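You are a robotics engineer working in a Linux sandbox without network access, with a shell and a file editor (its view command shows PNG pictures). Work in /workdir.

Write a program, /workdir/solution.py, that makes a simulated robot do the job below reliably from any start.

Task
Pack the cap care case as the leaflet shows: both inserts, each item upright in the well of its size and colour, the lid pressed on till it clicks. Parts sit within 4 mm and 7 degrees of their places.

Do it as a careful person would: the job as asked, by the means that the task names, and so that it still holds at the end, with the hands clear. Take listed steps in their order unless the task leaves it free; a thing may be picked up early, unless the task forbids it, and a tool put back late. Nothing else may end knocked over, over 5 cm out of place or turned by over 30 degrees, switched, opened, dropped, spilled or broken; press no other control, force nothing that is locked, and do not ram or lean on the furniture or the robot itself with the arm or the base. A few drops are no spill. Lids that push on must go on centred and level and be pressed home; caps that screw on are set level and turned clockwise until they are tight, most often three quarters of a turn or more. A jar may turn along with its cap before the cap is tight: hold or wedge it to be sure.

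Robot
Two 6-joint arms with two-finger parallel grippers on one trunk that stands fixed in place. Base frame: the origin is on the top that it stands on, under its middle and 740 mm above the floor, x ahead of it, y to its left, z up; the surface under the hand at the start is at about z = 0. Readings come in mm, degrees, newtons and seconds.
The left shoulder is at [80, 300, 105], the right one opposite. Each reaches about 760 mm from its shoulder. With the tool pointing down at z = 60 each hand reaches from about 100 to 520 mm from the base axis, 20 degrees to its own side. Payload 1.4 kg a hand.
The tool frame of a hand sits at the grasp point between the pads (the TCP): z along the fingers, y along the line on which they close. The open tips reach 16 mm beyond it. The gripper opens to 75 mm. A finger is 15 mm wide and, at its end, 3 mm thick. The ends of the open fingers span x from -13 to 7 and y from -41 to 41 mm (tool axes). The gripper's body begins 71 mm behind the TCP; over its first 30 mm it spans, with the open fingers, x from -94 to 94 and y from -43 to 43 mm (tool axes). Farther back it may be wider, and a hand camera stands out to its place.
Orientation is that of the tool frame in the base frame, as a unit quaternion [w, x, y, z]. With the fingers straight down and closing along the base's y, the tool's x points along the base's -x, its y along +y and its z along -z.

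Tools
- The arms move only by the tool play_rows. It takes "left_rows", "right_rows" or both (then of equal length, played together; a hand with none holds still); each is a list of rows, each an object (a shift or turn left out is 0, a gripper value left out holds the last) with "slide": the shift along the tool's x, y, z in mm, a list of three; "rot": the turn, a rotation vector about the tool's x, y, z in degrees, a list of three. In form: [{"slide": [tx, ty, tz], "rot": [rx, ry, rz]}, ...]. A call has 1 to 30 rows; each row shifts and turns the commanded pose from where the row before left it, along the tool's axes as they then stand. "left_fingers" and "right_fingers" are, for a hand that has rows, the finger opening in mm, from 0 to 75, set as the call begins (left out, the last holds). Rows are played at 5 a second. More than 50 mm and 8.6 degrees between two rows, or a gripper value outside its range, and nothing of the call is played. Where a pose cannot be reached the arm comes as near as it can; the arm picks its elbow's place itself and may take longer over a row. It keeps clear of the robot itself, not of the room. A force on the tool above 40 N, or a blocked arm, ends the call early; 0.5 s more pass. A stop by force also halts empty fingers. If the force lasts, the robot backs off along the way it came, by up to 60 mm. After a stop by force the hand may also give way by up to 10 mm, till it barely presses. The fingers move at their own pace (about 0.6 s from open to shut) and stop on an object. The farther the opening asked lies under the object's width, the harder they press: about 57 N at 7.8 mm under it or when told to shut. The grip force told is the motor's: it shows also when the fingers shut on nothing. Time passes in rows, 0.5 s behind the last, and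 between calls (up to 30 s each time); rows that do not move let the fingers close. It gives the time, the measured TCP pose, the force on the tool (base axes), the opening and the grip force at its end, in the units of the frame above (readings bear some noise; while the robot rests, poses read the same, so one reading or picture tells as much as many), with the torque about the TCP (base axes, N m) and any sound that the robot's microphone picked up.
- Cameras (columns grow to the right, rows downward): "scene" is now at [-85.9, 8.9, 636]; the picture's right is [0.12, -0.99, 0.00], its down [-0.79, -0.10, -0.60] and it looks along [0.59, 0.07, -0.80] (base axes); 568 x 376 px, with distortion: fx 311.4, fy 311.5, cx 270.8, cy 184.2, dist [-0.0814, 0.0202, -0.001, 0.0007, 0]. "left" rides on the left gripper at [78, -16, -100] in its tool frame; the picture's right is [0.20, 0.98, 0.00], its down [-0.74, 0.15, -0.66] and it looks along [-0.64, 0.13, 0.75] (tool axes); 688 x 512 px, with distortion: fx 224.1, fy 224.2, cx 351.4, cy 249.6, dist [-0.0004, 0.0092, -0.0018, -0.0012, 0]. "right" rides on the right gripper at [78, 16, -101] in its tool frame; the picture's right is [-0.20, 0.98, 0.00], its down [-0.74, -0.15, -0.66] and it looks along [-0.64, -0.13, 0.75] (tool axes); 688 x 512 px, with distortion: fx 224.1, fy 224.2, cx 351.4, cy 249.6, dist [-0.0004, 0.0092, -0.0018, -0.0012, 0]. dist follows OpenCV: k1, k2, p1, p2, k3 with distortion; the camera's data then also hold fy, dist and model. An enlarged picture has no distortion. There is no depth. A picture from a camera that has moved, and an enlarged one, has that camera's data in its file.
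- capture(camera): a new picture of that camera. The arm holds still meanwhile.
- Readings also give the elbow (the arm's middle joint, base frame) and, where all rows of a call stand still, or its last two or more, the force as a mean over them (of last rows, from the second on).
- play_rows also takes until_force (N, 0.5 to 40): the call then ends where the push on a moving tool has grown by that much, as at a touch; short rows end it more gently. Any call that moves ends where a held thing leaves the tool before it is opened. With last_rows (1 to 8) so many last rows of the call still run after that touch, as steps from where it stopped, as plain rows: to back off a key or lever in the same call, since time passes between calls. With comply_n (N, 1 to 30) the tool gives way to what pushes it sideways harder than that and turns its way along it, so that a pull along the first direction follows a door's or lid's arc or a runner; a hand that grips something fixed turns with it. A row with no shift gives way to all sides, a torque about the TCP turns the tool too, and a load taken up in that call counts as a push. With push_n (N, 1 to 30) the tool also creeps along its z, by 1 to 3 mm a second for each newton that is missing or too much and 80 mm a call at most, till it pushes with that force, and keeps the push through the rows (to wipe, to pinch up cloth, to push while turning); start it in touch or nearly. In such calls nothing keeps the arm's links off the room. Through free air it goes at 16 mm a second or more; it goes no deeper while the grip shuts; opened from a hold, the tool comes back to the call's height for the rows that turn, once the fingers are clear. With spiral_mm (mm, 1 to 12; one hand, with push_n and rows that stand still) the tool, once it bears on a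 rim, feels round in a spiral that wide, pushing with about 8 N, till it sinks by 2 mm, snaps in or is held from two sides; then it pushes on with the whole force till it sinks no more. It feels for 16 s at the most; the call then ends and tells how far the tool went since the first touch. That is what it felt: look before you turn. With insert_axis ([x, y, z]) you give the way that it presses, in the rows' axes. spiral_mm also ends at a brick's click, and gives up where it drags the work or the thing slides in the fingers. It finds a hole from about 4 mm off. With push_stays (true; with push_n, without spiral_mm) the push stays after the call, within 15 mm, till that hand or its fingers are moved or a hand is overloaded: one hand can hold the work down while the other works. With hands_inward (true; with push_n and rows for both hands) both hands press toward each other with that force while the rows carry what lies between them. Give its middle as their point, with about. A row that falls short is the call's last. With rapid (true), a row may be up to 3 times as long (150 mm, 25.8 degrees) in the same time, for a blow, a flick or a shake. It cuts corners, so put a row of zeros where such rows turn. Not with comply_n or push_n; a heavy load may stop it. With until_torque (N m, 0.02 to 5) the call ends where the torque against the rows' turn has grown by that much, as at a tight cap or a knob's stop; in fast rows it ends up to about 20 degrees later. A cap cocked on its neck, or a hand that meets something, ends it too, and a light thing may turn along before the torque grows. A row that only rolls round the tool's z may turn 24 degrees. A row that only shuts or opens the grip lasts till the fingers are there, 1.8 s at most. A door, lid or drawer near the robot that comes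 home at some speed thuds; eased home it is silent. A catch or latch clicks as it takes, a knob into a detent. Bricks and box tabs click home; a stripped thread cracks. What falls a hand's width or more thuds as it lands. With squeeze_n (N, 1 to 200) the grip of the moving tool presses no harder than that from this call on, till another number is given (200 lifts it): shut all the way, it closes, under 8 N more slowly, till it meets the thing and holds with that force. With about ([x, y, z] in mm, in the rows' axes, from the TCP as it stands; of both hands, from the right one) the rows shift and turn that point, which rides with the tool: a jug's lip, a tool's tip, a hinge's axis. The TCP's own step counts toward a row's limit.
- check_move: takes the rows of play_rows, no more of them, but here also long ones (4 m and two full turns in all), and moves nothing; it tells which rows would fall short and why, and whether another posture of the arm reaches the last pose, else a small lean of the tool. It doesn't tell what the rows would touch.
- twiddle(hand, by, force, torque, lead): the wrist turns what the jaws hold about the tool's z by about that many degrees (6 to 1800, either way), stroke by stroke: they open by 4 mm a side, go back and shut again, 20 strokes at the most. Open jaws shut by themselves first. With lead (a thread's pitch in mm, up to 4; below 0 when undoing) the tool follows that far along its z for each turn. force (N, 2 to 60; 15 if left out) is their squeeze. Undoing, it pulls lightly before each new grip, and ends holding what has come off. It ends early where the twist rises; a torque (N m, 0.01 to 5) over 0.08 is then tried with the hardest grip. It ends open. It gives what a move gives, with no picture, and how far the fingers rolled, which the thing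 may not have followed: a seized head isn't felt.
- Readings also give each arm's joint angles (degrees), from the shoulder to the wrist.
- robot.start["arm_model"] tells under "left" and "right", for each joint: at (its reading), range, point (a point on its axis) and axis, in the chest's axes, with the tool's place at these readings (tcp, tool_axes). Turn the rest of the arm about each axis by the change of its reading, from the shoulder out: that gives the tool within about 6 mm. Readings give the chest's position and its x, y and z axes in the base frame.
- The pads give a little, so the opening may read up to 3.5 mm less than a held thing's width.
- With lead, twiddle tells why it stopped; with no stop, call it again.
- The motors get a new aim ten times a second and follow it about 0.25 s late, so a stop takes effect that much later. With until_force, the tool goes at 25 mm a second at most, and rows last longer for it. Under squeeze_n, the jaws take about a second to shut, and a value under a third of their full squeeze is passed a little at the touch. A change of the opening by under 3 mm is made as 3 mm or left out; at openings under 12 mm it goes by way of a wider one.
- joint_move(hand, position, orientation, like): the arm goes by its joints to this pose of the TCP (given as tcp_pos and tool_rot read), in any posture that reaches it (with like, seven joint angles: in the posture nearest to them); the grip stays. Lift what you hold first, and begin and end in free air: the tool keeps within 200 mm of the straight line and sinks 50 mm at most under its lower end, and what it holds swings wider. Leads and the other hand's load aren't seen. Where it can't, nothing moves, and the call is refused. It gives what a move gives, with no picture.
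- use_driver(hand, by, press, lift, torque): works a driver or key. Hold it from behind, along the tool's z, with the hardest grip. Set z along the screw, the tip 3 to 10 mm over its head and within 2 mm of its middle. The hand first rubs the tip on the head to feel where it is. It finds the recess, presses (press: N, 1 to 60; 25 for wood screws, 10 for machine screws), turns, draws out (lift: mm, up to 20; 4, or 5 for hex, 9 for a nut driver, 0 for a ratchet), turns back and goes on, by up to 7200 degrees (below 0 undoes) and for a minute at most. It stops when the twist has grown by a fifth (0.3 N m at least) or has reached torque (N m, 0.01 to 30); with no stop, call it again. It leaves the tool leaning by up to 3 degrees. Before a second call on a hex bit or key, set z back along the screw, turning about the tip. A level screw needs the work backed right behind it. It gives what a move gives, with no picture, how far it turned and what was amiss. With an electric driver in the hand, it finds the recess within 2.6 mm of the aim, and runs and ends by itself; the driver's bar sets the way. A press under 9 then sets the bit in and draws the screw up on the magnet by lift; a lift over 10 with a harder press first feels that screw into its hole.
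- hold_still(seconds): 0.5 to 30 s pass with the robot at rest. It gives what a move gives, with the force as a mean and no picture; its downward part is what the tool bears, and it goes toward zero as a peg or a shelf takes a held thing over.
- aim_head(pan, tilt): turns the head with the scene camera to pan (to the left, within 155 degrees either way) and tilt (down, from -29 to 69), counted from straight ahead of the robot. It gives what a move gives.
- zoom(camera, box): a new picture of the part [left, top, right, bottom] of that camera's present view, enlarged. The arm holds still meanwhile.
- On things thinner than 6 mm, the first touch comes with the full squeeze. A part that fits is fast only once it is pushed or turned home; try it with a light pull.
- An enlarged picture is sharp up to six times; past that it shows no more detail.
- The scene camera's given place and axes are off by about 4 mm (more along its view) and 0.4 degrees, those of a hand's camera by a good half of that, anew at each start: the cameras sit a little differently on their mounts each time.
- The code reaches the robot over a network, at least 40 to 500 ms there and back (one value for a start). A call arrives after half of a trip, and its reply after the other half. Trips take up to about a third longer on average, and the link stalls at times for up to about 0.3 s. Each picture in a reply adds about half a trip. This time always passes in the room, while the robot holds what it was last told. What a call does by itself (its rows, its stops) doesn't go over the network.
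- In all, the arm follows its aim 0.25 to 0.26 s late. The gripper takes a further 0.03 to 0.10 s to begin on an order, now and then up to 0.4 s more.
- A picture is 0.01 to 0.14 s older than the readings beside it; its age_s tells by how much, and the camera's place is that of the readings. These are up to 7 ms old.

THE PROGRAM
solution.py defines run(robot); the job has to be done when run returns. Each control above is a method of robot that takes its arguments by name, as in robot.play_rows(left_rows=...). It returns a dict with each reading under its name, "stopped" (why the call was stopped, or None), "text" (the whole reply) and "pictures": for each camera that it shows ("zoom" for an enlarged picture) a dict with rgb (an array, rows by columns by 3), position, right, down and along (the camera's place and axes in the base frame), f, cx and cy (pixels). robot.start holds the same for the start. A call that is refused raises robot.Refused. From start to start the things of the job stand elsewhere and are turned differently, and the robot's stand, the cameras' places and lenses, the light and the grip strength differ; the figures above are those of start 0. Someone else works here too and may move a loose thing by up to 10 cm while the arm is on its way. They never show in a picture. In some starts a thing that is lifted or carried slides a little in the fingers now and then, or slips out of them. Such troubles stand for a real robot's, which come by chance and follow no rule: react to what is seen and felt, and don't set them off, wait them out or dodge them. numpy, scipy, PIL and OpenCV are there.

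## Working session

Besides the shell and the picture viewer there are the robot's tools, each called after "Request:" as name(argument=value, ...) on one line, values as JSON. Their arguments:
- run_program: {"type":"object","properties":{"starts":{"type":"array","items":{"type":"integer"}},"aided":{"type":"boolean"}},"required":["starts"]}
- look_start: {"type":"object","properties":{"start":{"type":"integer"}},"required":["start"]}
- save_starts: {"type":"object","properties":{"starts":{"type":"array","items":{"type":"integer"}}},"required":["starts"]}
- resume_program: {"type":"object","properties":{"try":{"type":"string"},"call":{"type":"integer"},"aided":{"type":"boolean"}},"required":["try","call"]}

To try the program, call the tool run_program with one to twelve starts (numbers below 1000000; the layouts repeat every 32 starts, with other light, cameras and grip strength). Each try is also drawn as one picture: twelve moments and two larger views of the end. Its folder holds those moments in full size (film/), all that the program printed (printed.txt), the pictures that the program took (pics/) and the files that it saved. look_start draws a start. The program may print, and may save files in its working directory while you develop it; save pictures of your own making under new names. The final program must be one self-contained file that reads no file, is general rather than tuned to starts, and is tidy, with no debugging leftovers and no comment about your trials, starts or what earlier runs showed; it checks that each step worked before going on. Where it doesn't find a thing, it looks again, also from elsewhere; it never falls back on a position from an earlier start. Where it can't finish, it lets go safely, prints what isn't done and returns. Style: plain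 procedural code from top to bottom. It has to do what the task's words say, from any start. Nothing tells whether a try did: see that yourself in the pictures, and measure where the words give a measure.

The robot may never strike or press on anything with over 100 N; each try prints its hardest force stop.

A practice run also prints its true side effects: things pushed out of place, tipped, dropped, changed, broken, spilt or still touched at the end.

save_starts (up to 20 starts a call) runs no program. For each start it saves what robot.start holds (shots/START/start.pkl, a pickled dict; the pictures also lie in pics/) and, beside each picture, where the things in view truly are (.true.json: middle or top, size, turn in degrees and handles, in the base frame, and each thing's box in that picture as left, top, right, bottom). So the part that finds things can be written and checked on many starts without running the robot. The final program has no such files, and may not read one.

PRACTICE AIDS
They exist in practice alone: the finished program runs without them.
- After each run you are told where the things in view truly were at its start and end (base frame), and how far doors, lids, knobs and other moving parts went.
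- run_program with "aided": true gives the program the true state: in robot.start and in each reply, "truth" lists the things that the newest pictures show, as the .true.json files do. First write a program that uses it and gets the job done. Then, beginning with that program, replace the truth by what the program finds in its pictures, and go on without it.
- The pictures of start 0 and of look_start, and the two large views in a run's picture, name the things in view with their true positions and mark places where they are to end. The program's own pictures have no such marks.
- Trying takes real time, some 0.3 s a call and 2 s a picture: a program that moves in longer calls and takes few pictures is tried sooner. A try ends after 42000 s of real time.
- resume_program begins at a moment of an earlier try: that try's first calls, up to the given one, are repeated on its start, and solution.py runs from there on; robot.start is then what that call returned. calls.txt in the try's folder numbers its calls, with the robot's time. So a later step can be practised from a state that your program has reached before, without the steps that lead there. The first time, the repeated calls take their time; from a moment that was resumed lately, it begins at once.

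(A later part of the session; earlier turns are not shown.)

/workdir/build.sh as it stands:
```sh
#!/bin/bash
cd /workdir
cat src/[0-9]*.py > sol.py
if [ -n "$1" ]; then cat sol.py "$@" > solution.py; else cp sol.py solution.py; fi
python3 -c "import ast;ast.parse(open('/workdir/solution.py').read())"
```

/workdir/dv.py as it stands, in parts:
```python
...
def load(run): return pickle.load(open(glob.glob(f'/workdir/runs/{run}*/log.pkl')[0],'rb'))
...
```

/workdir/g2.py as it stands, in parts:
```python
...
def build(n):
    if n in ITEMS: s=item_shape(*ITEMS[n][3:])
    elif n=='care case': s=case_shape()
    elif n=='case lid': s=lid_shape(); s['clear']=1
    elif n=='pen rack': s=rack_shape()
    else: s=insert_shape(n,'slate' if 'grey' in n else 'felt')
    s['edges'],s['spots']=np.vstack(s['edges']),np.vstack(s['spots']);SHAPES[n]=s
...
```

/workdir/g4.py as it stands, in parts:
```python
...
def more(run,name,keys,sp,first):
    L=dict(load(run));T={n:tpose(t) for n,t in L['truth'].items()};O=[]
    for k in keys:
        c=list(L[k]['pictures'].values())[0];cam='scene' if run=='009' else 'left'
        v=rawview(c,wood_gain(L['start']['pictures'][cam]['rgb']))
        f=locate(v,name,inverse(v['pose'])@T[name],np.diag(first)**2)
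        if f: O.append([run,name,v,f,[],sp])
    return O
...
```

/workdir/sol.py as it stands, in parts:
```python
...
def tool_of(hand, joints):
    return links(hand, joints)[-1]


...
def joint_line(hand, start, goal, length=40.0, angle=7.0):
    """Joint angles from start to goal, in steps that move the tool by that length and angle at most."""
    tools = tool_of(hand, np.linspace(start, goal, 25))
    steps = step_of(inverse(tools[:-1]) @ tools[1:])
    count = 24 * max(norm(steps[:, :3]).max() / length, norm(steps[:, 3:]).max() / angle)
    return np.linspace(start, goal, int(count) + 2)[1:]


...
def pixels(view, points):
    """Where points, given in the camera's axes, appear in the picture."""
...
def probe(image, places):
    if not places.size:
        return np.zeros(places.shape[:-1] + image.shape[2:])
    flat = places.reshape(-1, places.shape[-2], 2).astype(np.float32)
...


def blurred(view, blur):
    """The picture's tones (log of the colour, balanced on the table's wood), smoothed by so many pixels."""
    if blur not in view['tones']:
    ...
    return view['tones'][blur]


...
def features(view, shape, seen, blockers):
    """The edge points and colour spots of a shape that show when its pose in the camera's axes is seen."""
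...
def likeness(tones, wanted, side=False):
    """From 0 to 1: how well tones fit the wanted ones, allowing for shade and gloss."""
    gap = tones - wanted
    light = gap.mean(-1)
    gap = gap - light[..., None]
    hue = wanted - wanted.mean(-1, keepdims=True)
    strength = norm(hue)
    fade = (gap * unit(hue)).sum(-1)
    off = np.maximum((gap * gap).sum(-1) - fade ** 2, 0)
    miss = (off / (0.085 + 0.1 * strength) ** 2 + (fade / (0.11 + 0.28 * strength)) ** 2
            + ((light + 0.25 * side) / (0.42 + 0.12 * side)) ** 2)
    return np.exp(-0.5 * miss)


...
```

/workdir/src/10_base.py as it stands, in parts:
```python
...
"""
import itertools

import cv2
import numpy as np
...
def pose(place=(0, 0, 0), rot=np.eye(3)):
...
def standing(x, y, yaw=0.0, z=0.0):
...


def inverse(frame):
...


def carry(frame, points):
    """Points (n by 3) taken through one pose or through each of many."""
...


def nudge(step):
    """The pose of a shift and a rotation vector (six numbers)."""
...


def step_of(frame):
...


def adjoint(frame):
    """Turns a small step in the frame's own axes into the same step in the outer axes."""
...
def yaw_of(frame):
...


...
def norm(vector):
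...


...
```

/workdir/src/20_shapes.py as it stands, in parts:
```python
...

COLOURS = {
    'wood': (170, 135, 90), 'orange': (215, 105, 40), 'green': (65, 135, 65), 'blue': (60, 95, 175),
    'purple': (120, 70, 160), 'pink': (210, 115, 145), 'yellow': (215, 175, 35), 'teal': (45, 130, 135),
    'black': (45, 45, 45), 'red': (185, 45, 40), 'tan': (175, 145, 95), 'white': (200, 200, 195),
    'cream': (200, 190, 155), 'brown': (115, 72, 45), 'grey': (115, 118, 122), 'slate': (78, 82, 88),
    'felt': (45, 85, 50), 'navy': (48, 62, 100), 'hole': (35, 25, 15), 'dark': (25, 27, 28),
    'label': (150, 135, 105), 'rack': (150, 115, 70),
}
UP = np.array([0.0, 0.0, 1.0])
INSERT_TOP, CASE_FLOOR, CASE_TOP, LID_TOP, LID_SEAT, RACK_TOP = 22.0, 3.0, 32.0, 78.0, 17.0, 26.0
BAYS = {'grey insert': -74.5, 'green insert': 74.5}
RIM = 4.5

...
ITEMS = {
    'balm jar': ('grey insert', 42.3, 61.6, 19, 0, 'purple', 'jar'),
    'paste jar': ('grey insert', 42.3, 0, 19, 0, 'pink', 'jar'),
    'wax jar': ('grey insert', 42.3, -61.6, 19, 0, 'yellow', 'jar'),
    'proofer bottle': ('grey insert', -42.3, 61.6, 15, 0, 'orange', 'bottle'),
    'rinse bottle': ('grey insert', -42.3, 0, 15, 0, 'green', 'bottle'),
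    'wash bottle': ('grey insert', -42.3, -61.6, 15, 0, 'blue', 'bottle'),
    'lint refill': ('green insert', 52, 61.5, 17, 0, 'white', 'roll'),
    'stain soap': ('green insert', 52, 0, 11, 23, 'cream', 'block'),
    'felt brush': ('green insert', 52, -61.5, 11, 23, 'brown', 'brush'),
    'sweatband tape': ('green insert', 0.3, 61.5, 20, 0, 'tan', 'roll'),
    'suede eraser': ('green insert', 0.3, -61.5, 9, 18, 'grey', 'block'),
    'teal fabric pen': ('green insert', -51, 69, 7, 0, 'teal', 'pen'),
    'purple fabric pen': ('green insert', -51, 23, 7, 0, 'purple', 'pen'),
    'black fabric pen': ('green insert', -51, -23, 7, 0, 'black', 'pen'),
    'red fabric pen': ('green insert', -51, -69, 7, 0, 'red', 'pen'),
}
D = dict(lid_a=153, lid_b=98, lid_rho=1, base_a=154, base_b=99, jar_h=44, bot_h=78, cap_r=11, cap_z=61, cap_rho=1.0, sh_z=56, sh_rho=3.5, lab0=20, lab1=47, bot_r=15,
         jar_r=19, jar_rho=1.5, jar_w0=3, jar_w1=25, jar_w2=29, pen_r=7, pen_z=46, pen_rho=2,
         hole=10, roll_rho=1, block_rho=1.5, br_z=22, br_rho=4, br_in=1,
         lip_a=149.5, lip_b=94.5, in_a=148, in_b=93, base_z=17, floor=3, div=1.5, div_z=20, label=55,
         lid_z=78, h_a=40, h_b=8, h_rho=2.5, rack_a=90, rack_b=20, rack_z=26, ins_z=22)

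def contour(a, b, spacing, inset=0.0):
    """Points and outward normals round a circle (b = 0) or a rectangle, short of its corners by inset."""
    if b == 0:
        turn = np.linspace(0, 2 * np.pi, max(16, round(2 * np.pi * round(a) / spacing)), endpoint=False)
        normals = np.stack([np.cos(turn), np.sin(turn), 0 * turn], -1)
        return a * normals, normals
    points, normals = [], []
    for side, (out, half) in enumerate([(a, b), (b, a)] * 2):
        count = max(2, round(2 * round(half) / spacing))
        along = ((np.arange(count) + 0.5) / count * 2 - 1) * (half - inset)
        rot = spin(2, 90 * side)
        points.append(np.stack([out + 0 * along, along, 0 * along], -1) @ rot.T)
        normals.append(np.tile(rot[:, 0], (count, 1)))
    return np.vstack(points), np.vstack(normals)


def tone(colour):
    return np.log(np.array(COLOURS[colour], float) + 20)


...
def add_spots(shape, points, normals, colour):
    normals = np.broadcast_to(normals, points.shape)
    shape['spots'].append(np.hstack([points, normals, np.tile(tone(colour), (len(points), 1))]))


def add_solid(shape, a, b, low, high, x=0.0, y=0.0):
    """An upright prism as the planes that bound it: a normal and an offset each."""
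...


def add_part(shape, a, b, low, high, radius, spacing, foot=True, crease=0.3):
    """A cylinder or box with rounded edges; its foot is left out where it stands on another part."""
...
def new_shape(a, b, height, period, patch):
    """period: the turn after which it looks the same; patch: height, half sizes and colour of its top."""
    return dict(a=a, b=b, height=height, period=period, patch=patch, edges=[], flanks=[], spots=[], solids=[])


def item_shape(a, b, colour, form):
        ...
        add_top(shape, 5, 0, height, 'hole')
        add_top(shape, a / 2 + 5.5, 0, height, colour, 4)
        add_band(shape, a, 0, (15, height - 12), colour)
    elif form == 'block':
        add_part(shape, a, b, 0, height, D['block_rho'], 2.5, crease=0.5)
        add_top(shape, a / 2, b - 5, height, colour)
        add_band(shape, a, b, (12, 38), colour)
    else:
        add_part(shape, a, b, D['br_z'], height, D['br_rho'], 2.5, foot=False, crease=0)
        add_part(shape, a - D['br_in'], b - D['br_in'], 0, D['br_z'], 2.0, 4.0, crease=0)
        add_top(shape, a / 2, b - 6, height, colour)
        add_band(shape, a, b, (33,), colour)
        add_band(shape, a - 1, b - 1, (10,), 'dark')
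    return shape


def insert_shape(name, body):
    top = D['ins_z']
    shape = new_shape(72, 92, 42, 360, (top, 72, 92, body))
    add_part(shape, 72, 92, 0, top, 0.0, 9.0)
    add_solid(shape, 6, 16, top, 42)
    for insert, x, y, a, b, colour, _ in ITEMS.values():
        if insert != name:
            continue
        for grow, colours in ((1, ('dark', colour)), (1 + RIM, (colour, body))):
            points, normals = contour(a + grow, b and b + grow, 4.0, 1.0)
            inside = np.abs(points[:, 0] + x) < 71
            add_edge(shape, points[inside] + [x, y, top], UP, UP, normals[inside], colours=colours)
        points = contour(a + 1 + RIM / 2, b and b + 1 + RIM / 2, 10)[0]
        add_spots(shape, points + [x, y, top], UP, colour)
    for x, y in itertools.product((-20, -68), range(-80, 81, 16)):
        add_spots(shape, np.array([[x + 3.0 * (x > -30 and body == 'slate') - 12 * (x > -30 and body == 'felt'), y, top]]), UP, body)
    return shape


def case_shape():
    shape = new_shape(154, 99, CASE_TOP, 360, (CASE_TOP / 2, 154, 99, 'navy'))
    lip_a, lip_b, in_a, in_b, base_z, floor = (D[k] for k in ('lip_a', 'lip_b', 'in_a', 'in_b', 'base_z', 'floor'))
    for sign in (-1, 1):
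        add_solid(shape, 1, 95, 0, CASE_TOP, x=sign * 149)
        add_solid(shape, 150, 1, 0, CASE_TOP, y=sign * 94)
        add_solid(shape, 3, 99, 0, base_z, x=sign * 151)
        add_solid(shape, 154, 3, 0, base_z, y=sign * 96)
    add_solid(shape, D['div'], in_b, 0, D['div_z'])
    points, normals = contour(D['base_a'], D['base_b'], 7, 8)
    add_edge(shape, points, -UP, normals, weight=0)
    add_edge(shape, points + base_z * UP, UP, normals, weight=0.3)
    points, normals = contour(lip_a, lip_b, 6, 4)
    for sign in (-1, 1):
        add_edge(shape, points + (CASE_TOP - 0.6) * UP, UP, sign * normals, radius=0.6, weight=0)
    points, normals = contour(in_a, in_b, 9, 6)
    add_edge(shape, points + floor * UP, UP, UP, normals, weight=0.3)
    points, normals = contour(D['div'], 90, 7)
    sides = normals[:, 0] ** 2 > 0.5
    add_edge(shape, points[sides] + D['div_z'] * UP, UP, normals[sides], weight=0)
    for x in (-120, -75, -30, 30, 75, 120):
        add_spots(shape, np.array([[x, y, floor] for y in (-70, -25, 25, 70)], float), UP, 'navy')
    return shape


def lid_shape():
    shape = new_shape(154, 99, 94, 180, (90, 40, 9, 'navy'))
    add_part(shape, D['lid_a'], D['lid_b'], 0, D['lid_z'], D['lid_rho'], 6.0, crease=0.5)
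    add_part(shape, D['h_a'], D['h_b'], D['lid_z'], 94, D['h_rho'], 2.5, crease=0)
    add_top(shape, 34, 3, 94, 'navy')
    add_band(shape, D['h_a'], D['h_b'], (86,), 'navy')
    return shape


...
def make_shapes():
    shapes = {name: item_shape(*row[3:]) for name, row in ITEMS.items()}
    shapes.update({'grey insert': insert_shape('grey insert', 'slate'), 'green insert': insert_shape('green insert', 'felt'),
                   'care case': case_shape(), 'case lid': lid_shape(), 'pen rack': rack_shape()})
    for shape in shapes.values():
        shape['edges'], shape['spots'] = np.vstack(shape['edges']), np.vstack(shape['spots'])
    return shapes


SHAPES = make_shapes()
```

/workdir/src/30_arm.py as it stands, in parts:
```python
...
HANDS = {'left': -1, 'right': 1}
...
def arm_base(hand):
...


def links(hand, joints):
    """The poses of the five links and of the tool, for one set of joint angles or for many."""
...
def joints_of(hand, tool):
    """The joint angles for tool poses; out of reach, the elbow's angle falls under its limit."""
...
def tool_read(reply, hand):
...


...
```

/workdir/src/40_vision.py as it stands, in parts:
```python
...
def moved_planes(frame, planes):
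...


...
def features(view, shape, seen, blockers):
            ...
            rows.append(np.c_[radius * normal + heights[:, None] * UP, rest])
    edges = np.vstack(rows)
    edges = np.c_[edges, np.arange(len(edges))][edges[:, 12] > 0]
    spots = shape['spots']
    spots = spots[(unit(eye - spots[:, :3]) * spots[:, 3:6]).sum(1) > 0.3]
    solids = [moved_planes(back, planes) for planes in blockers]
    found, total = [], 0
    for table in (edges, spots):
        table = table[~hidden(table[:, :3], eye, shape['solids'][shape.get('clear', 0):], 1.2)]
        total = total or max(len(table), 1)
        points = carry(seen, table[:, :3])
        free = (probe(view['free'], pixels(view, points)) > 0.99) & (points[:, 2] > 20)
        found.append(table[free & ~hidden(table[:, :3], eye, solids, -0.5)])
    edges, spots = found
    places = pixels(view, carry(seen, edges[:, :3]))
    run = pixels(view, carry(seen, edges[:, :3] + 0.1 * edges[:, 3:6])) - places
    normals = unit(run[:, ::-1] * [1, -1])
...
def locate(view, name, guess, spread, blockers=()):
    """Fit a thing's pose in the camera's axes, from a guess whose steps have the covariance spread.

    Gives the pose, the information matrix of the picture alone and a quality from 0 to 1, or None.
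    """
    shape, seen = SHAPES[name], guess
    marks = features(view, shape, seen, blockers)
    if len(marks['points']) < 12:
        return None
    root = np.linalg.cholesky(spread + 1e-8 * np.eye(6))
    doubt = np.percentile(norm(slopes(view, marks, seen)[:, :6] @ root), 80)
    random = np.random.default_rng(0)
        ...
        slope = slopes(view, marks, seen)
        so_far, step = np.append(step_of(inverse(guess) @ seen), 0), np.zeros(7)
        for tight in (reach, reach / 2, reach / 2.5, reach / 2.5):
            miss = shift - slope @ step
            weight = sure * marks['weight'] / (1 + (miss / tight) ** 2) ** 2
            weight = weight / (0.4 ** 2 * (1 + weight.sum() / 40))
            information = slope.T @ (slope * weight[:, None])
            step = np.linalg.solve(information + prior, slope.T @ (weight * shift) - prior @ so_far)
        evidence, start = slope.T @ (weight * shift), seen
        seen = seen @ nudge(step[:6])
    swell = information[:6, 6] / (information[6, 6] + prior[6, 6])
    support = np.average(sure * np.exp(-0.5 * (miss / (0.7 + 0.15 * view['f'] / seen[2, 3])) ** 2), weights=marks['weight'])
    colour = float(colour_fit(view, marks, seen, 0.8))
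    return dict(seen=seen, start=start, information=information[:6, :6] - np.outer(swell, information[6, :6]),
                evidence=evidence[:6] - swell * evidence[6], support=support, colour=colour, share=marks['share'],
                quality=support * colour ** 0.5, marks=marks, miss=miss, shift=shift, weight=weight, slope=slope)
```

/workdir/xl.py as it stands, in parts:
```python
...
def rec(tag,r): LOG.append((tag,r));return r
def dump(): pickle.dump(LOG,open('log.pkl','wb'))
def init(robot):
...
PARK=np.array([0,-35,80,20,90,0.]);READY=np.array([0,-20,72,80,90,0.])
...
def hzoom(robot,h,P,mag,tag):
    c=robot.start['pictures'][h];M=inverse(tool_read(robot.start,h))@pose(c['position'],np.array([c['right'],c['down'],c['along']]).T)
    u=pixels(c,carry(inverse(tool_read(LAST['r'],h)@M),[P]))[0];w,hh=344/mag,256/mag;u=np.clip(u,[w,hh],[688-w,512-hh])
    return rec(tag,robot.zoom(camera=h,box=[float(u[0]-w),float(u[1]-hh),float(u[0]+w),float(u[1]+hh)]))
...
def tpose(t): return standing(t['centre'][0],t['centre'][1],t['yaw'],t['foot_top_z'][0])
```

```bash
cd /workdir && cat >> src/30_arm.py <<'EOF'
def gravity(hand, joints):
    """The torque (N m) that the arm's own weight puts on joints 2 to 5."""
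    turret, upper, fore, wrist, neck, tool = links(hand, joints)
    pivots = [frame[..., :3, 3] for frame in (upper, fore, wrist, neck)]
    centres = [(a + b) / 2 for a, b in zip(pivots, pivots[1:])] + [carry(tool, [[-38, 0, -90]])[..., 0, :]]
    axes = [turret[..., :3, 1]] * 3 + [HANDS[hand] * neck[..., :3, 0]]
    torques = []
    for j in range(4):
        lever = sum(mass * (centre - pivots[j]) for mass, centre in zip((1.4, 1.0, 0.8, 0.6)[j:], centres[j:]))
        torques.append(0.00981 * (lever[..., 0] * axes[j][..., 1] - lever[..., 1] * axes[j][..., 0]))
    return np.stack(torques, -1)


def box_planes(low, high):
    return np.c_[np.vstack([np.eye(3), -np.eye(3)]), np.r_[high, np.negative(low)]]


def ball_row(start, end, radius, count):
    return np.c_[np.linspace(start, end, count), np.full(count, radius)]


# The finger from tip to root: z in the tool's axes, x of its back edge, thickness. Its front edge is at x = 7.
FINGER = np.array([[11, -6, 3], [4, -11, 4], [-4, -18, 6], [-12, -25, 7.5], [-20, -32, 9], [-30, -42, 12],
                   [-40, -52, 16], [-50, -68, 21], [-60, -95, 26], [-72, -95, 30]], float)
FINGER_POINTS = np.array([(x, y, z) for z, back, thick in FINGER for y in (0, thick)
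                          for x in np.linspace(back, 7, int((7 - back) / (9 if z > -35 else 14)) + 2)])
FINGER_PLANES = np.unique(ConvexHull(FINGER_POINTS).equations.round(4), axis=0) * [1, 1, 1, -1]
PALM_BALLS = np.vstack([ball_row((-85, y, -85), (-4, y, -85), 15, 6) for y in (-36, -12, 12, 36)]
                       + [ball_row((-44, 0, -166), (-44, 0, -115), 34, 3)])
LINK_BALLS = [np.zeros((0, 4)), ball_row((0, 0, 120), (0, 0, 264), 42, 5), ball_row((30, 0, 50), (245, 0, 60), 40, 7),
              ball_row((0, 0, -35), (0, 0, -74), 42, 2), np.zeros((0, 4))]
LINK_BOXES = [box_planes((-45, -45, -105), (55, 45, 40)), box_planes((-36, -42, 0), (36, 42, 300)),
              box_planes((-36, -38, -30), (280, 38, 92)), box_planes((-40, -40, -110), (40, 40, 0)),
              box_planes((-33, -33, 0), (33, 33, 70))]


def hand_balls(hand, opening):
    """The gripper and its camera as balls (x, y, z, radius) in the tool's axes."""
    finger = np.c_[FINGER_POINTS + [0, opening / 2, 0], np.zeros(len(FINGER_POINTS))]
    lens = (84, 16 * HANDS[hand], -107)
    return np.vstack([finger, finger * [1, -1, 1, 1], PALM_BALLS, [[*lens, 21]], ball_row((-10, 0, -150), lens, 9, 7)])


def hand_solids(opening):
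    """The fingers and the palm as solids in the tool's axes."""
    finger = FINGER_PLANES + np.outer(FINGER_PLANES[:, 1], [0, 0, 0, opening / 2])
    half = max(50, opening / 2 + 30)
    return [finger, finger * [1, -1, 1, 1], box_planes((-100, -half, -101), (11, half, -70))]


EOF
cat > src/45_belief.py <<'EOF'
# ---------------------------------------------------------------- where everything is
#
# One Kalman filter holds the errors of the cameras' seats, of the arms' readings and of each thing's pose.
# An arm has: offsets of six joints, sag of four, the seat of its base, play at the tool, the seat of its camera.

PLAY = np.array([0.7, 0.7, 0.7, 0.15, 0.15, 0.15])
ARM_DOUBT = np.r_[1.5, 2, 2, 2.5, 2.5, 2.5, 0.15, 0.15, 0.5, 0.5, 4, 4, 3, 0.3, 0.3, 0.5, PLAY, 1.5, 1.5, 2, 0.2, 0.2, 0.2]
SCENE_DOUBT = np.array([3, 3, 5, 0.35, 0.35, 0.35])
SIZES = {'scene': 6, 'left': 28, 'right': 28, **{name: 6 for name in SHAPES}}
SLOTS = {name: slice(end - SIZES[name], end) for name, end in zip(SIZES, itertools.accumulate(SIZES.values()))}
STATES = sum(SIZES.values())


def picture_pose(picture):
    axes = np.array([picture['right'], picture['down'], picture['along']], float).T
    return pose(picture['position'], Rotation.from_matrix(axes).as_matrix())


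def new_job(robot):
    """All that the program keeps: readings, commands, and what it believes about the table."""
    start = robot.start
    doubt = np.r_[SCENE_DOUBT, ARM_DOUBT, ARM_DOUBT, np.zeros(6 * len(SHAPES))]
    job = SimpleNamespace(robot=robot, reply=start, errors=np.zeros(STATES), cov=np.diag(doubt ** 2), frames={}, parents={},
                          aims={}, joints={}, mounts={}, gains={}, openings={}, fixtures=[], packed=[])
    for hand in HANDS:
        job.aims[hand] = tool_read(start, hand)
        job.joints[hand] = joints_of(hand, job.aims[hand])
        job.mounts[hand] = inverse(job.aims[hand]) @ picture_pose(start['pictures'][hand])
        job.openings[hand] = start[hand + '_opening']
    return job


def base_seat(hand, errors):
    return pose(arm_base(hand)) @ nudge(errors[..., 10:16]) @ pose(-arm_base(hand))


def true_links(job, hand, joints, errors=None):
    """Where the links and the tool truly are when the joints read so."""
    errors = job.errors[SLOTS[hand]] if errors is None else errors
    bent = joints + errors[..., :6]
    bent[..., 1:5] += errors[..., 6:10] * gravity(hand, joints)
    seat = base_seat(hand, errors)
    frames = [seat @ frame for frame in links(hand, bent)]
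    return frames[:-1] + [frames[-1] @ nudge(errors[..., 16:22])]


def true_tool(job, hand):
    return true_links(job, hand, job.joints[hand])[-1]


def joints_for(job, hand, tools):
    """What the joints have to read for the tool truly to stand at these poses."""
    errors = job.errors[SLOTS[hand]]
    bent = joints_of(hand, inverse(base_seat(hand, errors)) @ tools @ inverse(nudge(errors[16:22])))
    joints = bent - errors[:6]
    joints[..., 1:5] -= errors[6:10] * gravity(hand, joints)
    return joints


def whereabouts(job, name):
    """The pose of a thing or of a hand's camera, and how it steps in its own axes with each error."""
    if name is None:
        return np.eye(4), np.zeros((6, STATES))
    errors = job.errors[SLOTS[name]]
    if name in HANDS:
        trials = errors + 0.01 * np.eye(29, 28, -1)
        frames = true_links(job, name, job.joints[name], trials)[-1] @ job.mounts[name] @ nudge(trials[:, 22:])
        slope = np.zeros((6, STATES))
        slope[:, SLOTS[name]] = step_of(inverse(frames[0]) @ frames[1:]).T / 0.01
        return frames[0], slope
    parent, slope = whereabouts(job, job.parents[name])
    frame = job.frames[name] @ nudge(errors)
    slope = adjoint(inverse(frame)) @ slope
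    slope[:, SLOTS[name]] += np.eye(6)
    return parent @ frame, slope


def where(job, name):
    if name is None:
        return np.eye(4)
    if name in HANDS:
        return true_tool(job, name) @ job.mounts[name] @ nudge(job.errors[SLOTS[name]][22:])
    return where(job, job.parents[name]) @ job.frames[name] @ nudge(job.errors[SLOTS[name]])


def camera_of(job, view):
    if view['camera'] in HANDS:
        return whereabouts(job, view['camera'])
    slope = np.zeros((6, STATES))
    slope[:, SLOTS['scene']] = np.eye(6)
    return view['pose'] @ nudge(job.errors[SLOTS['scene']]), slope


def sighting(job, view, name):
    """A thing's expected pose in the camera's axes, and how that steps with each error."""
    (camera, camera_slope), (frame, slope) = camera_of(job, view), whereabouts(job, name)
    seen = inverse(camera) @ frame
    return seen, slope - adjoint(inverse(seen)) @ camera_slope


def doubt_of(frame, shift, turn, height=0.15, lean=0.05):
    """The covariance, in a thing's own axes, of shifts and turns on the table and of small ones off it."""
    both = np.kron(np.eye(2), frame[:3, :3])
    return both.T @ np.diag([shift, shift, height, lean, lean, turn]) ** 2 @ both


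def believe(job, name, frame, spread, parent=None):
    """Start afresh on a thing: its pose in the base frame, how doubtful that is, and what it rides on."""
    slot = SLOTS[name]
    job.frames[name], job.parents[name] = inverse(where(job, parent)) @ frame, parent
    job.errors[slot] = job.cov[slot, :] = job.cov[:, slot] = 0
    job.cov[slot, slot] = spread


def note_joints(job, hand, tool):
    """Take a new reading; the farther the arm went, the less of its play is still known."""
    joints = joints_of(hand, tool)
    keep = np.exp(-np.abs(joints - job.joints[hand]).sum() / 60)
    play = np.arange(STATES)[SLOTS[hand]][16:22]
    job.joints[hand] = joints
    job.errors[play] *= keep
    job.cov[play, :] *= keep
    job.cov[:, play] *= keep
    job.cov[play, play] += (1 - keep ** 2) * PLAY ** 2


def arm_solids(job, hand):
    frames = true_links(job, hand, job.joints[hand])
    parts = hand_solids(job.openings[hand]) + [box_planes((64, -34, -126), (102, 34, -88))]
    return [moved_planes(f, box) for f, box in zip(frames, LINK_BOXES)] + [moved_planes(frames[-1], p) for p in parts]


def blockers_of(job, view, name, seen):
    """The solids, in the camera's axes, that may hide a part of a thing seen so."""
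    back = inverse(camera_of(job, view)[0])
    if 'robot' not in view:
        view['robot'] = [moved_planes(back, planes) for planes in view['arms']]
    solids = list(view['robot'])
    middle = carry(seen, [SHAPES[name]['middle']])[0]
    for other in job.frames:
        if other == name or other == 'case lid':
            continue
        frame, shape = back @ where(job, other), SHAPES[other]
        centre = carry(frame, [shape['middle']])[0]
        nearest = middle * np.clip(centre @ middle / (middle @ middle), 0, 1)
        if norm(centre - nearest) < shape['extent'] + SHAPES[name]['extent']:
            solids += [moved_planes(frame, planes) for planes in shape['solids']]
    return solids


def measure(job, view, name, loose=0.0):
    """Fit a thing to a picture near where it is expected; loose is the covariance of a chance displacement."""
    guess, slope = sighting(job, view, name)
    spread = slope @ job.cov @ slope.T + loose + np.diag([0.3, 0.3, 0.3, 0.1, 0.1, 0.1]) ** 2
    return locate(view, name, guess, spread, blockers_of(job, view, name, guess))


def learn(job, view, name, fit, loose=0.0):
    """Take a fit into the filter. Where it contradicts the filter, the thing is taken to have been displaced."""
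    turn = np.degrees(0.15 / SHAPES[name]['extent'])
    floor = np.linalg.inv(np.eye(6) + fit['information'] @ np.diag([0.12, 0.12, 0.12, turn, turn, turn]) ** 2)
    information, evidence = floor @ fit['information'], floor @ fit['evidence']
    guess, slope = sighting(job, view, name)
    gap = step_of(inverse(guess) @ fit['seen'])
    surprise = gap @ np.linalg.solve(np.eye(6) + information @ slope @ job.cov @ slope.T, information @ gap)
    if surprise > 22:
        job.cov[SLOTS[name], SLOTS[name]] += loose
    before = job.errors.copy()
    for _ in range(2):
        guess, slope = sighting(job, view, name)
        gain = job.cov @ slope.T @ np.linalg.inv(np.eye(6) + information @ slope @ job.cov @ slope.T)
        miss = step_of(inverse(guess) @ fit['start']) + slope @ (job.errors - before)
        job.errors = before + gain @ (evidence + information @ miss)
    job.cov -= gain @ information @ slope @ job.cov
    job.cov = (job.cov + job.cov.T) / 2
    return surprise


def wood_gains(rgb):
    """The factors that bring the table's wood in a picture to its standard colour."""
    tones = np.log(cv2.resize(rgb, None, fx=0.25, fy=0.25, interpolation=cv2.INTER_AREA).reshape(-1, 3) + 5.0)
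    warmth = tones[:, 0] - tones[:, 2]
    wood = (warmth > 0.3) & (warmth < 1.1) & (np.abs(tones[:, 0] - tones[:, 1] - 0.38 * warmth) < 0.15)
    if wood.mean() < 0.04:
        return None
    return np.array(COLOURS['wood']) / (np.exp(np.median(tones[wood], 0)) - 5)


def view_of(job, camera, picture):
    """A picture made ready for matching."""
    view = {key: picture[key] for key in ('f', 'fy', 'cx', 'cy', 'dist', 'rgb') if key in picture}
    view.update(camera=camera, pose=picture_pose(picture), tones={})
    if camera in HANDS:
        note_joints(job, camera, view['pose'] @ inverse(job.mounts[camera]))
    gains = wood_gains(picture['rgb'])
    if gains is not None:
        job.gains[camera] = gains
    view['image'] = (picture['rgb'] * job.gains.get(camera, 1.0)).astype(np.float32)
    view['smooth'] = cv2.GaussianBlur(view['image'], (0, 0), 0.7)
    view['free'] = np.pad(np.ones(np.subtract(picture['rgb'].shape[:2], 6), np.float32), 3)
    view['arms'] = arm_solids(job, 'left') + arm_solids(job, 'right')
    if camera in HANDS:
        del view['arms'][8 if camera == 'left' else 17]
    return view


EOF
python3 - <<'EOF'
s=open('/workdir/src/10_base.py').read()
s=s.replace("import itertools\n","import itertools\nfrom types import SimpleNamespace\n")
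open('/workdir/src/10_base.py','w').write(s)
s=open('/workdir/src/20_shapes.py').read()
s=s.replace("return dict(a=a, b=b, height=height, period=period, patch=patch, edges=[], flanks=[], spots=[], solids=[])",
"""return dict(a=a, b=b, height=height, period=period, patch=patch, edges=[], flanks=[], spots=[], solids=[], clear=0,
                shrink=1.2, middle=height / 2 * UP, extent=norm([a, b, height / 2]))""")
s=s.replace("""    lip_a, lip_b, in_a, in_b, base_z, floor = (D""","""    shape['shrink'] = 0.45
    lip_a, lip_b, in_a, in_b, base_z, floor = (D""")
s=s.replace("""    shape = new_shape(154, 99, 94, 180, (90, 40, 9, 'navy'))
""","""    shape = new_shape(154, 99, 94, 180, (90, 40, 9, 'navy'))
    shape['clear'] = 1
""")
s=s.replace("""    else:
        add_part(shape, a, b, D['br_z']""","""    else:
        shape['shrink'] = 2.0
        add_part(shape, a, b, D['br_z']""")
a=s.index("D = dict(");b=s.index("def contour")
s=s[:a]+"""D = dict(jar_h=44, bot_h=78, cap_r=10.2, cap_z=63, cap_rho=1.5, sh_z=58, sh_rho=5, lab0=23.5, lab1=49.5, bot_r=15,
         jar_r=19, jar_rho=2.2, jar_w0=5.2, jar_w1=27.2, jar_w2=30.8, pen_r=7, pen_z=46.2, pen_rho=2,
         hole=10, roll_rho=1.4, block_rho=1.5, br_z=21.3, br_rho=6, br_in=1,
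         lip_a=149, lip_b=94, in_a=148, in_b=93, base_a=152.5, base_b=97.5, base_z=18, floor=3, div=1.5, div_z=16,
         lid_a=153, lid_b=97, lid_rho=1, lid_z=70, h_a=45, h_b=10, h_rho=3.5, rack_a=90, rack_b=20, rack_z=24, ins_z=20)


"""+s[b:]
s=s.replace("add_solid(shape, 3, 99, 0, base_z, x=sign * 151)","add_solid(shape, 2.25, 97.5, 0, base_z, x=sign * 150.25)").replace("add_solid(shape, 154, 3, 0, base_z, y=sign * 96)","add_solid(shape, 152.5, 2.25, 0, base_z, y=sign * 95.25)")
open('/workdir/src/20_shapes.py','w').write(s)
s=open('/workdir/src/40_vision.py').read()
s=s.replace("shape['solids'][shape.get('clear', 0):], 1.2)","shape['solids'][shape['clear']:], shape['shrink'])")
open('/workdir/src/40_vision.py','w').write(s)
EOF
./build.sh; cat > g5.py <<'EOF'
from g4 import *
def mkjob(L,truth=True):
    job=new_job(SimpleNamespace(start=L['start']))
    T={n:tpose(t) for n,t in L['truth'].items()}
    if 'red fabric pen' in T and 'teal fabric pen' in T:
        a,b=T['red fabric pen'],T['teal fabric pen'];T['pen rack']=standing(*(a+b)[:2,3]/2,yaw_of(a))
    for n,P in T.items(): believe(job,n,P,doubt_of(P,.35,.3))
    return job
if __name__=='__main__':
  ALL=[]
  for s in ['010_start31','010_start4','010_start13','009']:
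    L=dict(load(s));job=mkjob(L)
    for h in HANDS: job.joints[h]=np.array([0,-35,72,55,90,0.])
    view_of(job,'scene',L['start']['pictures']['scene'])
    names=[n for n in list(ITEMS)+list(BAYS)+['care case','case lid'] if 'z '+n in L]
    V={n:view_of(job,'scene',L['z '+n]['pictures']['zoom']) for n in names}
    for n in names:
        f=measure(job,V[n],n)
        if f and n in ITEMS: su=learn(job,V[n],n,f)
    print(s,job.errors[:6],np.sqrt(np.diag(job.cov)[:6]))
    for n in names:
        f=measure(job,V[n],n,np.diag([1,1,2,0,0,0.])**2)
        if f:
            print('  ',n,np.round([f['support'],f['colour'],f['share']],2),step_of(inverse(tpose(L['truth'][n]))@camera_of(job,V[n])[0]@f['seen'])[[0,1,2,5]]) if s in('009','010_start4') else 0
            ALL.append((s,n,V[n]['rgb'],{k:v for k,v in V[n].items() if k in('f','cx','cy','image','free','smooth')},f['seen'],sighting(job,V[n],n)[0],blockers_of(job,V[n],n,f['seen'])))
  pickle.dump(ALL,open('/tmp/all.pkl','wb'))
EOF
time python3 g5.py
```

```text
010_start31 [-3.01 -2.02  1.39  0.11 -0.13 -0.23] [1.25 0.99 0.99 0.07 0.09 0.14]
010_start4 [-3.68 -4.57 -4.95  0.09 -0.08  0.08] [0.94 0.73 0.86 0.05 0.07 0.14]
   balm jar [0.9  0.54 1.  ] [ 0.45 -0.69 -0.23  0.01]
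   paste jar [0.9  0.63 1.  ] [-0.43  0.03 -0.5   0.01]
   wax jar [0.89 0.59 1.  ] [-0.73 -0.29  1.65  0.  ]
   rinse bottle [0.79 0.45 1.  ] [ 0.14  0.26 -0.48  0.02]
   wash bottle [0.78 0.29 1.  ] [-0.44  0.44 -0.1   0.  ]
   lint refill [0.87 0.5  1.  ] [-0.11 -0.13 -0.14  0.  ]
   stain soap [0.86 0.75 1.  ] [-0.38  0.17 -0.29  0.43]
   felt brush [0.89 0.86 1.  ] [-0.39  0.56  0.97 -0.14]
   sweatband tape [0.9  0.81 1.  ] [ 0.06  0.02 -0.2   0.01]
   suede eraser [0.79 0.39 1.  ] [-0.22 -0.61 -0.9  -0.14]
   teal fabric pen [0.92 0.5  0.74] [ 0.19 -0.02 -0.19 -0.  ]
   purple fabric pen [0.91 0.47 0.73] [-0.49  0.54 -0.09 -0.02]
   black fabric pen [0.91 0.23 0.73] [-0.35  0.05 -0.42 -0.02]
   red fabric pen [0.93 0.39 0.73] [-0.04  0.2  -0.44 -0.01]
   grey insert [0.89 0.81 0.85] [ 0.76  1.33 -2.21 -0.17]
   green insert [0.89 0.76 0.85] [ 0.73  2.44 -3.19  0.36]
   care case [0.75 0.37 0.94] [ 0.71  0.21 -1.46  0.16]
   case lid [0.58 0.49 0.62] [-1.16  1.44 -0.78 -0.03]
010_start13 [-2.04  4.19  6.84  0.04 -0.38 -0.11] [0.81 0.73 0.81 0.05 0.06 0.12]
009 [-4.52  1.71 -0.81 -0.3  -0.09  0.33] [0.97 0.91 0.86 0.07 0.07 0.1 ]
   balm jar [0.9 0.6 1. ] [-0.29  0.11  0.31 -0.  ]
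   paste jar [0.83 0.45 1.  ] [ 0.38 -0.41  0.02  0.  ]
   wax jar [0.88 0.62 0.89] [ 0.41 -0.33 -0.39  0.  ]
   proofer bottle [0.77 0.5  1.  ] [ 0.49 -0.49 -0.29 -0.  ]
   rinse bottle [0.77 0.23 1.  ] [-0.19 -0.59  0.27  0.  ]
   wash bottle [0.8  0.32 1.  ] [ 0.57  0.59 -0.09 -0.  ]
   stain soap [0.86 0.74 1.  ] [ 0.46  0.2   0.16 -0.09]
   felt brush [0.87 0.72 1.  ] [-0.67  0.11  0.58 -0.36]
   sweatband tape [0.77 0.79 1.  ] [-0.39 -0.05  0.19 -0.  ]
   suede eraser [0.85 0.46 1.  ] [-0.42  0.51 -0.31 -0.13]
   black fabric pen [0.89 0.38 0.73] [-0.32 -0.18 -0.06 -0.01]
   grey insert [0.92 0.84 0.97] [ 0.47  1.73 -1.67 -0.15]
   green insert [0.89 0.8  0.36] [-0.84 -0.6  -0.17 -0.15]
   care case [0.68 0.52 1.  ] [-1.42 -0.82  1.81 -0.61]
   case lid [0.73 0.64 1.  ] [-0.17  0.78  1.03  0.03]
real	0m5.562s
user	0m5.910s
sys	0m1.255s
```

```bash
cd /workdir && python3 - <<'EOF'
s=open('/workdir/src/20_shapes.py').read()
s=s.replace("    add_part(shape, 72, 92, 0, top, 0.0, 9.0)","    add_part(shape, D['ins_a'], D['ins_b'], 0, top, 0.0, 9.0)")
s=s.replace("        for grow, colours in ((1, ('dark', colour)), (1 + RIM, (colour, body))):","        x, y = x * (1 + D['ins_sx'] / 50), y * (1 + D['ins_sy'] / 60)\n        for grow, colours in ((D['g_in'], ('dark', colour)), (D['g_out'], (colour, body))):")
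s=s.replace("ins_z=20)","ins_z=20,\n         ins_a=72, ins_b=92, ins_sx=0, ins_sy=0, g_in=1, g_out=5.5)")
open('/workdir/src/20_shapes.py','w').write(s)
EOF
./build.sh; cat > g6.py <<'EOF'
from g4 import *
ALL=pickle.load(open('/tmp/all.pkl','rb'))
def lsq2(names,keys,sp=(.4,.4,.25,.08,.08,.3),its=6):
    O=[o for o in ALL if o[1] in names];S=np.diag(sp)**2;seen={i:o[4] for i,o in enumerate(O)}
    for it in range(its):
        H=np.eye(len(keys))*.3;g=np.zeros(len(keys));sup=[]
        for n in names: build(n)
        for i,(s,n,rgb,v,sn,prior,bl) in enumerate(O):
            v.setdefault('tones',{})
            f=locate(v,n,seen[i],S*4,bl);seen[i]=f['seen'];m=f['marks'];sup.append(f['support']);J=[]
            for k in keys:
                D[k]+=.01;build(n);m2=features(v,SHAPES[n],f['start'],bl);D[k]-=.01
                pos={i:p for i,p in zip(m2['index'],m2['places'])}
                J.append([((pos.get(i,p)-p)@nn)/.01 for i,p,nn in zip(m['index'],m['places'],m['normals'])])
            build(n);J=np.array(J).T;J[np.abs(J)>30]=0
            A=f['slope'][:,:6];W=f['weight'];Si=np.linalg.inv(S);P=np.linalg.inv(A.T@(A*W[:,None])+Si)
            b=A.T@(W*f['shift'])-Si@step_of(inverse(prior)@f['start'])
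            C=J.T@(A*W[:,None]);H+=J.T@(J*W[:,None])-C@P@C.T;g+=J.T@(W*f['shift'])-C@P@b
        d=np.linalg.solve(H,g)
        for k,x in zip(keys,d): D[k]+=x
    print({k:f'{D[k]:.2f}+-{s:.2f}' for k,s in zip(keys,np.sqrt(np.diag(np.linalg.inv(H))))},np.round(np.mean(sup),2))
if __name__=='__main__':
    lsq2(['grey insert'],['ins_z','ins_a','ins_b','ins_sx','ins_sy','g_in','g_out'])
    lsq2(['green insert'],['ins_z','ins_a','ins_b','ins_sx','ins_sy','g_in','g_out'])
    lsq2(['care case'],['lip_a','lip_b','base_a','base_b','base_z','floor','div','div_z'])
    lsq2(['case lid'],['lid_a','lid_b','lid_z','h_a','h_b','h_rho'])
    lsq2([n for n in ITEMS if 'bottle' in n],['bot_h','cap_r','sh_z','lab0','lab1','bot_r'])
    lsq2([n for n in ITEMS if 'jar' in n],['jar_h','jar_r','jar_rho','jar_w0','jar_w1','jar_w2'])
    lsq2([n for n in ITEMS if 'pen' in n],['pen_r','pen_z','pen_rho'])
    # colours
    from collections import defaultdict
    C=defaultdict(list);inv={tuple(np.round(tone(k),4)):k for k in COLOURS}
    for s,n,rgb,v,sn,prior,bl in ALL:
        v.setdefault('tones',{});m=features(v,SHAPES[n],sn,bl);sp=m['spots'];t=probe(blurred(v,.8),pixels(v,carry(sn,sp[:,:3])))
        key=[(inv[tuple(np.round(r[6:],4))],r[5]>.5) for r in sp]
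        for k in set(key): C[(ITEMS[n][6] if n in ITEMS else n,*k)].append(np.median(t[[kk==k for kk in key]],0))
    for k in sorted(C,key=lambda k:(k[1],k[0],k[2])):
        a=np.array(C[k]);print(k[1],k[0],'top' if k[2] else 'side',len(a),np.round(np.exp(a.mean(0))-20),'light sd %.2f'%a.mean(1).std(),'hue sd %.2f'%norm((a-a.mean(1,keepdims=True)).std(0)))
EOF
time python3 g6.py
```

```text
{'ins_z': '20.06+-0.16', 'ins_a': '72.04+-0.07', 'ins_b': '91.54+-0.13', 'ins_sx': '-0.16+-0.04', 'ins_sy': '-0.53+-0.06', 'g_in': '0.96+-0.04', 'g_out': '5.18+-0.03'} 0.94
{'ins_z': '20.14+-0.15', 'ins_a': '72.14+-0.10', 'ins_b': '91.58+-0.15', 'ins_sx': '-0.55+-0.05', 'ins_sy': '-0.44+-0.07', 'g_in': '1.11+-0.04', 'g_out': '5.24+-0.04'} 0.95
{'lip_a': '148.74+-0.10', 'lip_b': '93.86+-0.05', 'base_a': '152.84+-0.13', 'base_b': '97.00+-0.08', 'base_z': '17.55+-0.34', 'floor': '1.29+-0.26', 'div': '2.17+-0.23', 'div_z': '15.95+-0.50'} 0.87
{'lid_a': '152.84+-0.08', 'lid_b': '97.31+-0.10', 'lid_z': '71.01+-0.16', 'h_a': '44.48+-0.14', 'h_b': '11.05+-0.36', 'h_rho': '3.94+-0.57'} 0.69
{'bot_h': '77.13+-0.10', 'cap_r': '10.34+-0.02', 'sh_z': '57.44+-0.19', 'lab0': '22.73+-0.09', 'lab1': '48.80+-0.09', 'bot_r': '15.13+-0.02'} 0.81
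{'jar_h': '44.00+-0.15', 'jar_r': '19.08+-0.02', 'jar_rho': '2.60+-0.13', 'jar_w0': '5.11+-0.11', 'jar_w1': '26.98+-0.11', 'jar_w2': '30.60+-0.11'} 0.89
{'pen_r': '6.89+-0.01', 'pen_z': '46.14+-0.15', 'pen_rho': '2.21+-0.21'} 0.92
black green insert top 3 [50. 48. 46.] light sd 0.13 hue sd 0.04
black pen side 4 [37. 29. 20.] light sd 0.02 hue sd 0.04
black pen top 4 [61. 58. 56.] light sd 0.08 hue sd 0.02
blue bottle side 4 [45. 48. 64.] light sd 0.08 hue sd 0.04
blue bottle top 4 [ 88. 101. 138.] light sd 0.06 hue sd 0.05
blue grey insert top 4 [ 73. 117. 208.] light sd 0.04 hue sd 0.02
brown brush side 3 [83. 50. 25.] light sd 0.09 hue sd 0.02
brown brush top 4 [125.  85.  57.] light sd 0.04 hue sd 0.08
brown green insert top 3 [134.  86.  50.] light sd 0.08 hue sd 0.02
cream block side 4 [133. 109.  76.] light sd 0.17 hue sd 0.04
cream block top 4 [233. 208. 165.] light sd 0.03 hue sd 0.01
cream green insert top 4 [271. 244. 199.] light sd 0.03 hue sd 0.01
dark brush side 3 [26. 19. 14.] light sd 0.08 hue sd 0.03
felt green insert top 3 [66. 99. 68.] light sd 0.11 hue sd 0.03
green bottle side 4 [53. 64. 31.] light sd 0.26 hue sd 0.09
green bottle top 4 [ 96. 130.  83.] light sd 0.09 hue sd 0.04
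green grey insert top 4 [ 86. 157.  85.] light sd 0.04 hue sd 0.03
grey block side 4 [79. 68. 54.] light sd 0.21 hue sd 0.03
grey block top 4 [137. 132. 122.] light sd 0.06 hue sd 0.02
grey green insert top 2 [179. 173. 168.] light sd 0.00 hue sd 0.01
hole roll top 6 [30. 15.  6.] light sd 0.08 hue sd 0.03
navy care case top 4 [77. 80. 94.] light sd 0.03 hue sd 0.04
navy case lid side 4 [40. 40. 47.] light sd 0.04 hue sd 0.07
navy case lid top 3 [56. 65. 87.] light sd 0.05 hue sd 0.06
orange bottle side 3 [112.  53.  17.] light sd 0.06 hue sd 0.08
orange bottle top 3 [202. 108.  51.] light sd 0.03 hue sd 0.20
orange grey insert top 4 [262. 132.  48.] light sd 0.04 hue sd 0.04
pink grey insert top 4 [273. 149. 176.] light sd 0.03 hue sd 0.03
pink jar side 4 [109.  53.  52.] light sd 0.13 hue sd 0.04
pink jar top 4 [199. 117. 126.] light sd 0.02 hue sd 0.03
purple green insert top 3 [135.  80. 162.] light sd 0.10 hue sd 0.02
purple grey insert top 4 [133.  79. 158.] light sd 0.03 hue sd 0.03
purple jar side 4 [64. 37. 58.] light sd 0.22 hue sd 0.04
purple jar top 4 [121.  80. 131.] light sd 0.04 hue sd 0.05
purple pen side 3 [74. 44. 66.] light sd 0.03 hue sd 0.02
purple pen top 3 [135.  84. 158.] light sd 0.02 hue sd 0.03
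red green insert top 1 [250.  69.  55.] light sd 0.00 hue sd 0.00
red pen side 3 [104.  33.  20.] light sd 0.09 hue sd 0.04
red pen top 3 [213.  70.  60.] light sd 0.08 hue sd 0.10
slate grey insert top 4 [120. 118. 116.] light sd 0.04 hue sd 0.03
tan green insert top 3 [226. 183. 125.] light sd 0.02 hue sd 0.02
tan roll side 4 [88. 63. 34.] light sd 0.11 hue sd 0.05
tan roll top 4 [199. 162. 106.] light sd 0.07 hue sd 0.01
teal green insert top 2 [ 50. 151. 145.] light sd 0.00 hue sd 0.01
teal pen side 3 [38. 73. 61.] light sd 0.01 hue sd 0.06
teal pen top 3 [ 53. 145. 140.] light sd 0.04 hue sd 0.05
white bottle side 11 [133. 114.  89.] light sd 0.24 hue sd 0.07
white green insert top 3 [272. 254. 233.] light sd 0.02 hue sd 0.01
white pen side 13 [128. 107.  82.] light sd 0.07 hue sd 0.02
white roll side 2 [124. 106.  85.] light sd 0.10 hue sd 0.01
white roll top 2 [231. 217. 193.] light sd 0.05 hue sd 0.02
yellow grey insert top 4 [302. 242.  60.] light sd 0.03 hue sd 0.04
yellow jar side 4 [105.  74.  14.] light sd 0.10 hue sd 0.04
yellow jar top 4 [203. 163.  63.] light sd 0.09 hue sd 0.06
real	0m15.869s
user	0m15.383s
sys	0m0.608s
```

```bash
cd /workdir && python3 - <<'EOF'
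s=open('/workdir/src/20_shapes.py').read()
a=s.index("COLOURS = {");b=s.index("UP = ")
s=s[:a]+"""COLOURS = {
    'wood': (170, 135, 90), 'orange': (225, 115, 48), 'green': (88, 140, 82), 'blue': (75, 108, 170),
    'purple': (130, 80, 150), 'pink': (230, 130, 145), 'yellow': (235, 190, 58), 'teal': (52, 147, 142),
    'black': (52, 50, 48), 'red': (220, 68, 57), 'tan': (210, 170, 112), 'white': (240, 226, 203),
    'cream': (245, 220, 175), 'brown': (128, 85, 54), 'grey': (150, 145, 138), 'slate': (118, 116, 114),
    'felt': (64, 98, 67), 'navy': (62, 72, 98), 'hole': (30, 16, 8), 'dark': (36, 33, 30), 'rack': (185, 140, 85),
}
SIDE_LIGHT = np.array([0.6, 0.54, 0.48])
"""+s[b:]
s=s.replace("""def tone(colour):
    return np.log(np.array(COLOURS[colour], float) + 20)""","""def tone(colour, light=1.0):
    return np.log(np.array(COLOURS[colour], float) * light + 20)""")
s=s.replace("np.tile(tone(colour), (len(points), 1))]))","tone(colour, np.where(normals[:, 2:] > 0.5, 1.0, SIDE_LIGHT))]))")
s=s.replace("42.3, 61.6","42.1, 61.1").replace("42.3, -61.6","42.1, -61.1").replace("42.3, 0,","42.1, 0,")
s=s.replace("52, 61.5","51.5, 61.1").replace("52, -61.5","51.5, -61.1").replace("52, 0,","51.5, 0,").replace("0.3, 61.5","0.3, 61.1").replace("0.3, -61.5","0.3, -61.1")
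s=s.replace("-51, 69","-50.5, 68.5").replace("-51, -69","-50.5, -68.5").replace("-51, 23","-50.5, 22.8").replace("-51, -23","-50.5, -22.8")
s=s.replace("g_out=5.5","g_out=5.2").replace("RIM = 4.5","RIM = 4.2").replace("INSERT_TOP, CASE_FLOOR, CASE_TOP, LID_TOP, LID_SEAT, RACK_TOP = 22.0, 3.0, 32.0, 78.0, 17.0, 26.0","INSERT_TOP, CASE_FLOOR, CASE_TOP, LID_TOP, LID_SEAT, RACK_TOP = 20.0, 2.0, 32.0, 70.0, 18.0, 24.0")
s=s.replace("bot_h=78, cap_r=10.2, cap_z=63, cap_rho=1.5, sh_z=58, sh_rho=5, lab0=23.5, lab1=49.5, bot_r=15","bot_h=77.5, cap_r=10.3, cap_z=63, cap_rho=1.5, sh_z=57.7, sh_rho=5, lab0=23, lab1=49, bot_r=15.1")
s=s.replace("jar_rho=2.2, jar_w0=5.2, jar_w1=27.2, jar_w2=30.8, pen_r=7","jar_rho=2.5, jar_w0=5.1, jar_w1=27, jar_w2=30.6, pen_r=6.9")
s=s.replace("base_a=152.5, base_b=97.5, base_z=18, floor=3, div=1.5","base_a=152.8, base_b=97.4, base_z=17.8, floor=2, div=2").replace("lid_a=153, lid_b=97,","lid_a=152.8, lid_b=97.4,").replace("lid_z=70,","lid_z=70.5,")
open('/workdir/src/20_shapes.py','w').write(s)
s=open('/workdir/src/40_vision.py').read()
s=s.replace("((light + 0.25 * side) / (0.42 + 0.12 * side)) ** 2","(light / (0.4 + 0.12 * side)) ** 2")
open('/workdir/src/40_vision.py','w').write(s)
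EOF
cat > e7.py <<'EOF'
def run(robot):
  try:
    init(robot);TT={t['name']:t for t in robot.start['truth']};rec('truth',TT);c=robot.start['pictures']['scene']
    for h in HANDS:
        q=joints_of(h,CMD[h]);path=list(joint_line(h,q,np.array([q[0],-10,72,80,90,q[5]])));path+=list(joint_line(h,path[-1],np.array([0,-25,80,70,90,0.])));path+=list(joint_line(h,path[-1],PARK))
        r=play(robot,h,tool_of(h,np.array(path)))
    rec('park',r)
    for pan in (66,22,-22,-66):
        robot.aim_head(pan=pan,tilt=58)
        for y in (-.22,.22):
            w,hh=284/620*c['f'],188/620*c['f'];v=np.clip(c['cy']+y*c['f'],hh,376-hh)
            r=rec(f'tile{pan} {y}',robot.zoom(camera='scene',box=[c['cx']-w,float(v-hh),c['cx']+w,float(v+hh)]))
            for t in r['truth']: TT[t['name']]=t
    for h in HANDS:
        for i,q in enumerate(([0,-22,96,86,90,0],[45,-22,96,86,100,-40])):
            path=joint_line(h,joints_of(h,CMD[h]),np.array(q,float));rec(f'{h}p{i}',play(robot,h,tool_of(h,path)));r=rec(f'{h}{i}',robot.capture(camera=h))
            for t in r['truth']: TT[t['name']]=t
        rec(f'{h}park',play(robot,h,tool_of(h,joint_line(h,joints_of(h,CMD[h]),PARK))))
  finally: dump()
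EOF
./build.sh xl.py e7.py; python3 - <<'EOF'
from sol import *
for q in ([0,-22,96,86,90,0],[45,-22,96,86,100,-40]): print([f[:3,3].round() for f in links('left',q)[2:]])
EOF
```

```text
[array([-19., 300., 350.]), array([200., 300., 475.]), array([225., 300., 405.]), array([241., 300., 234.])]
[array([  4., 356., 350.]), array([159., 201., 475.]), array([177., 183., 405.]), array([233., 207., 245.])]
```

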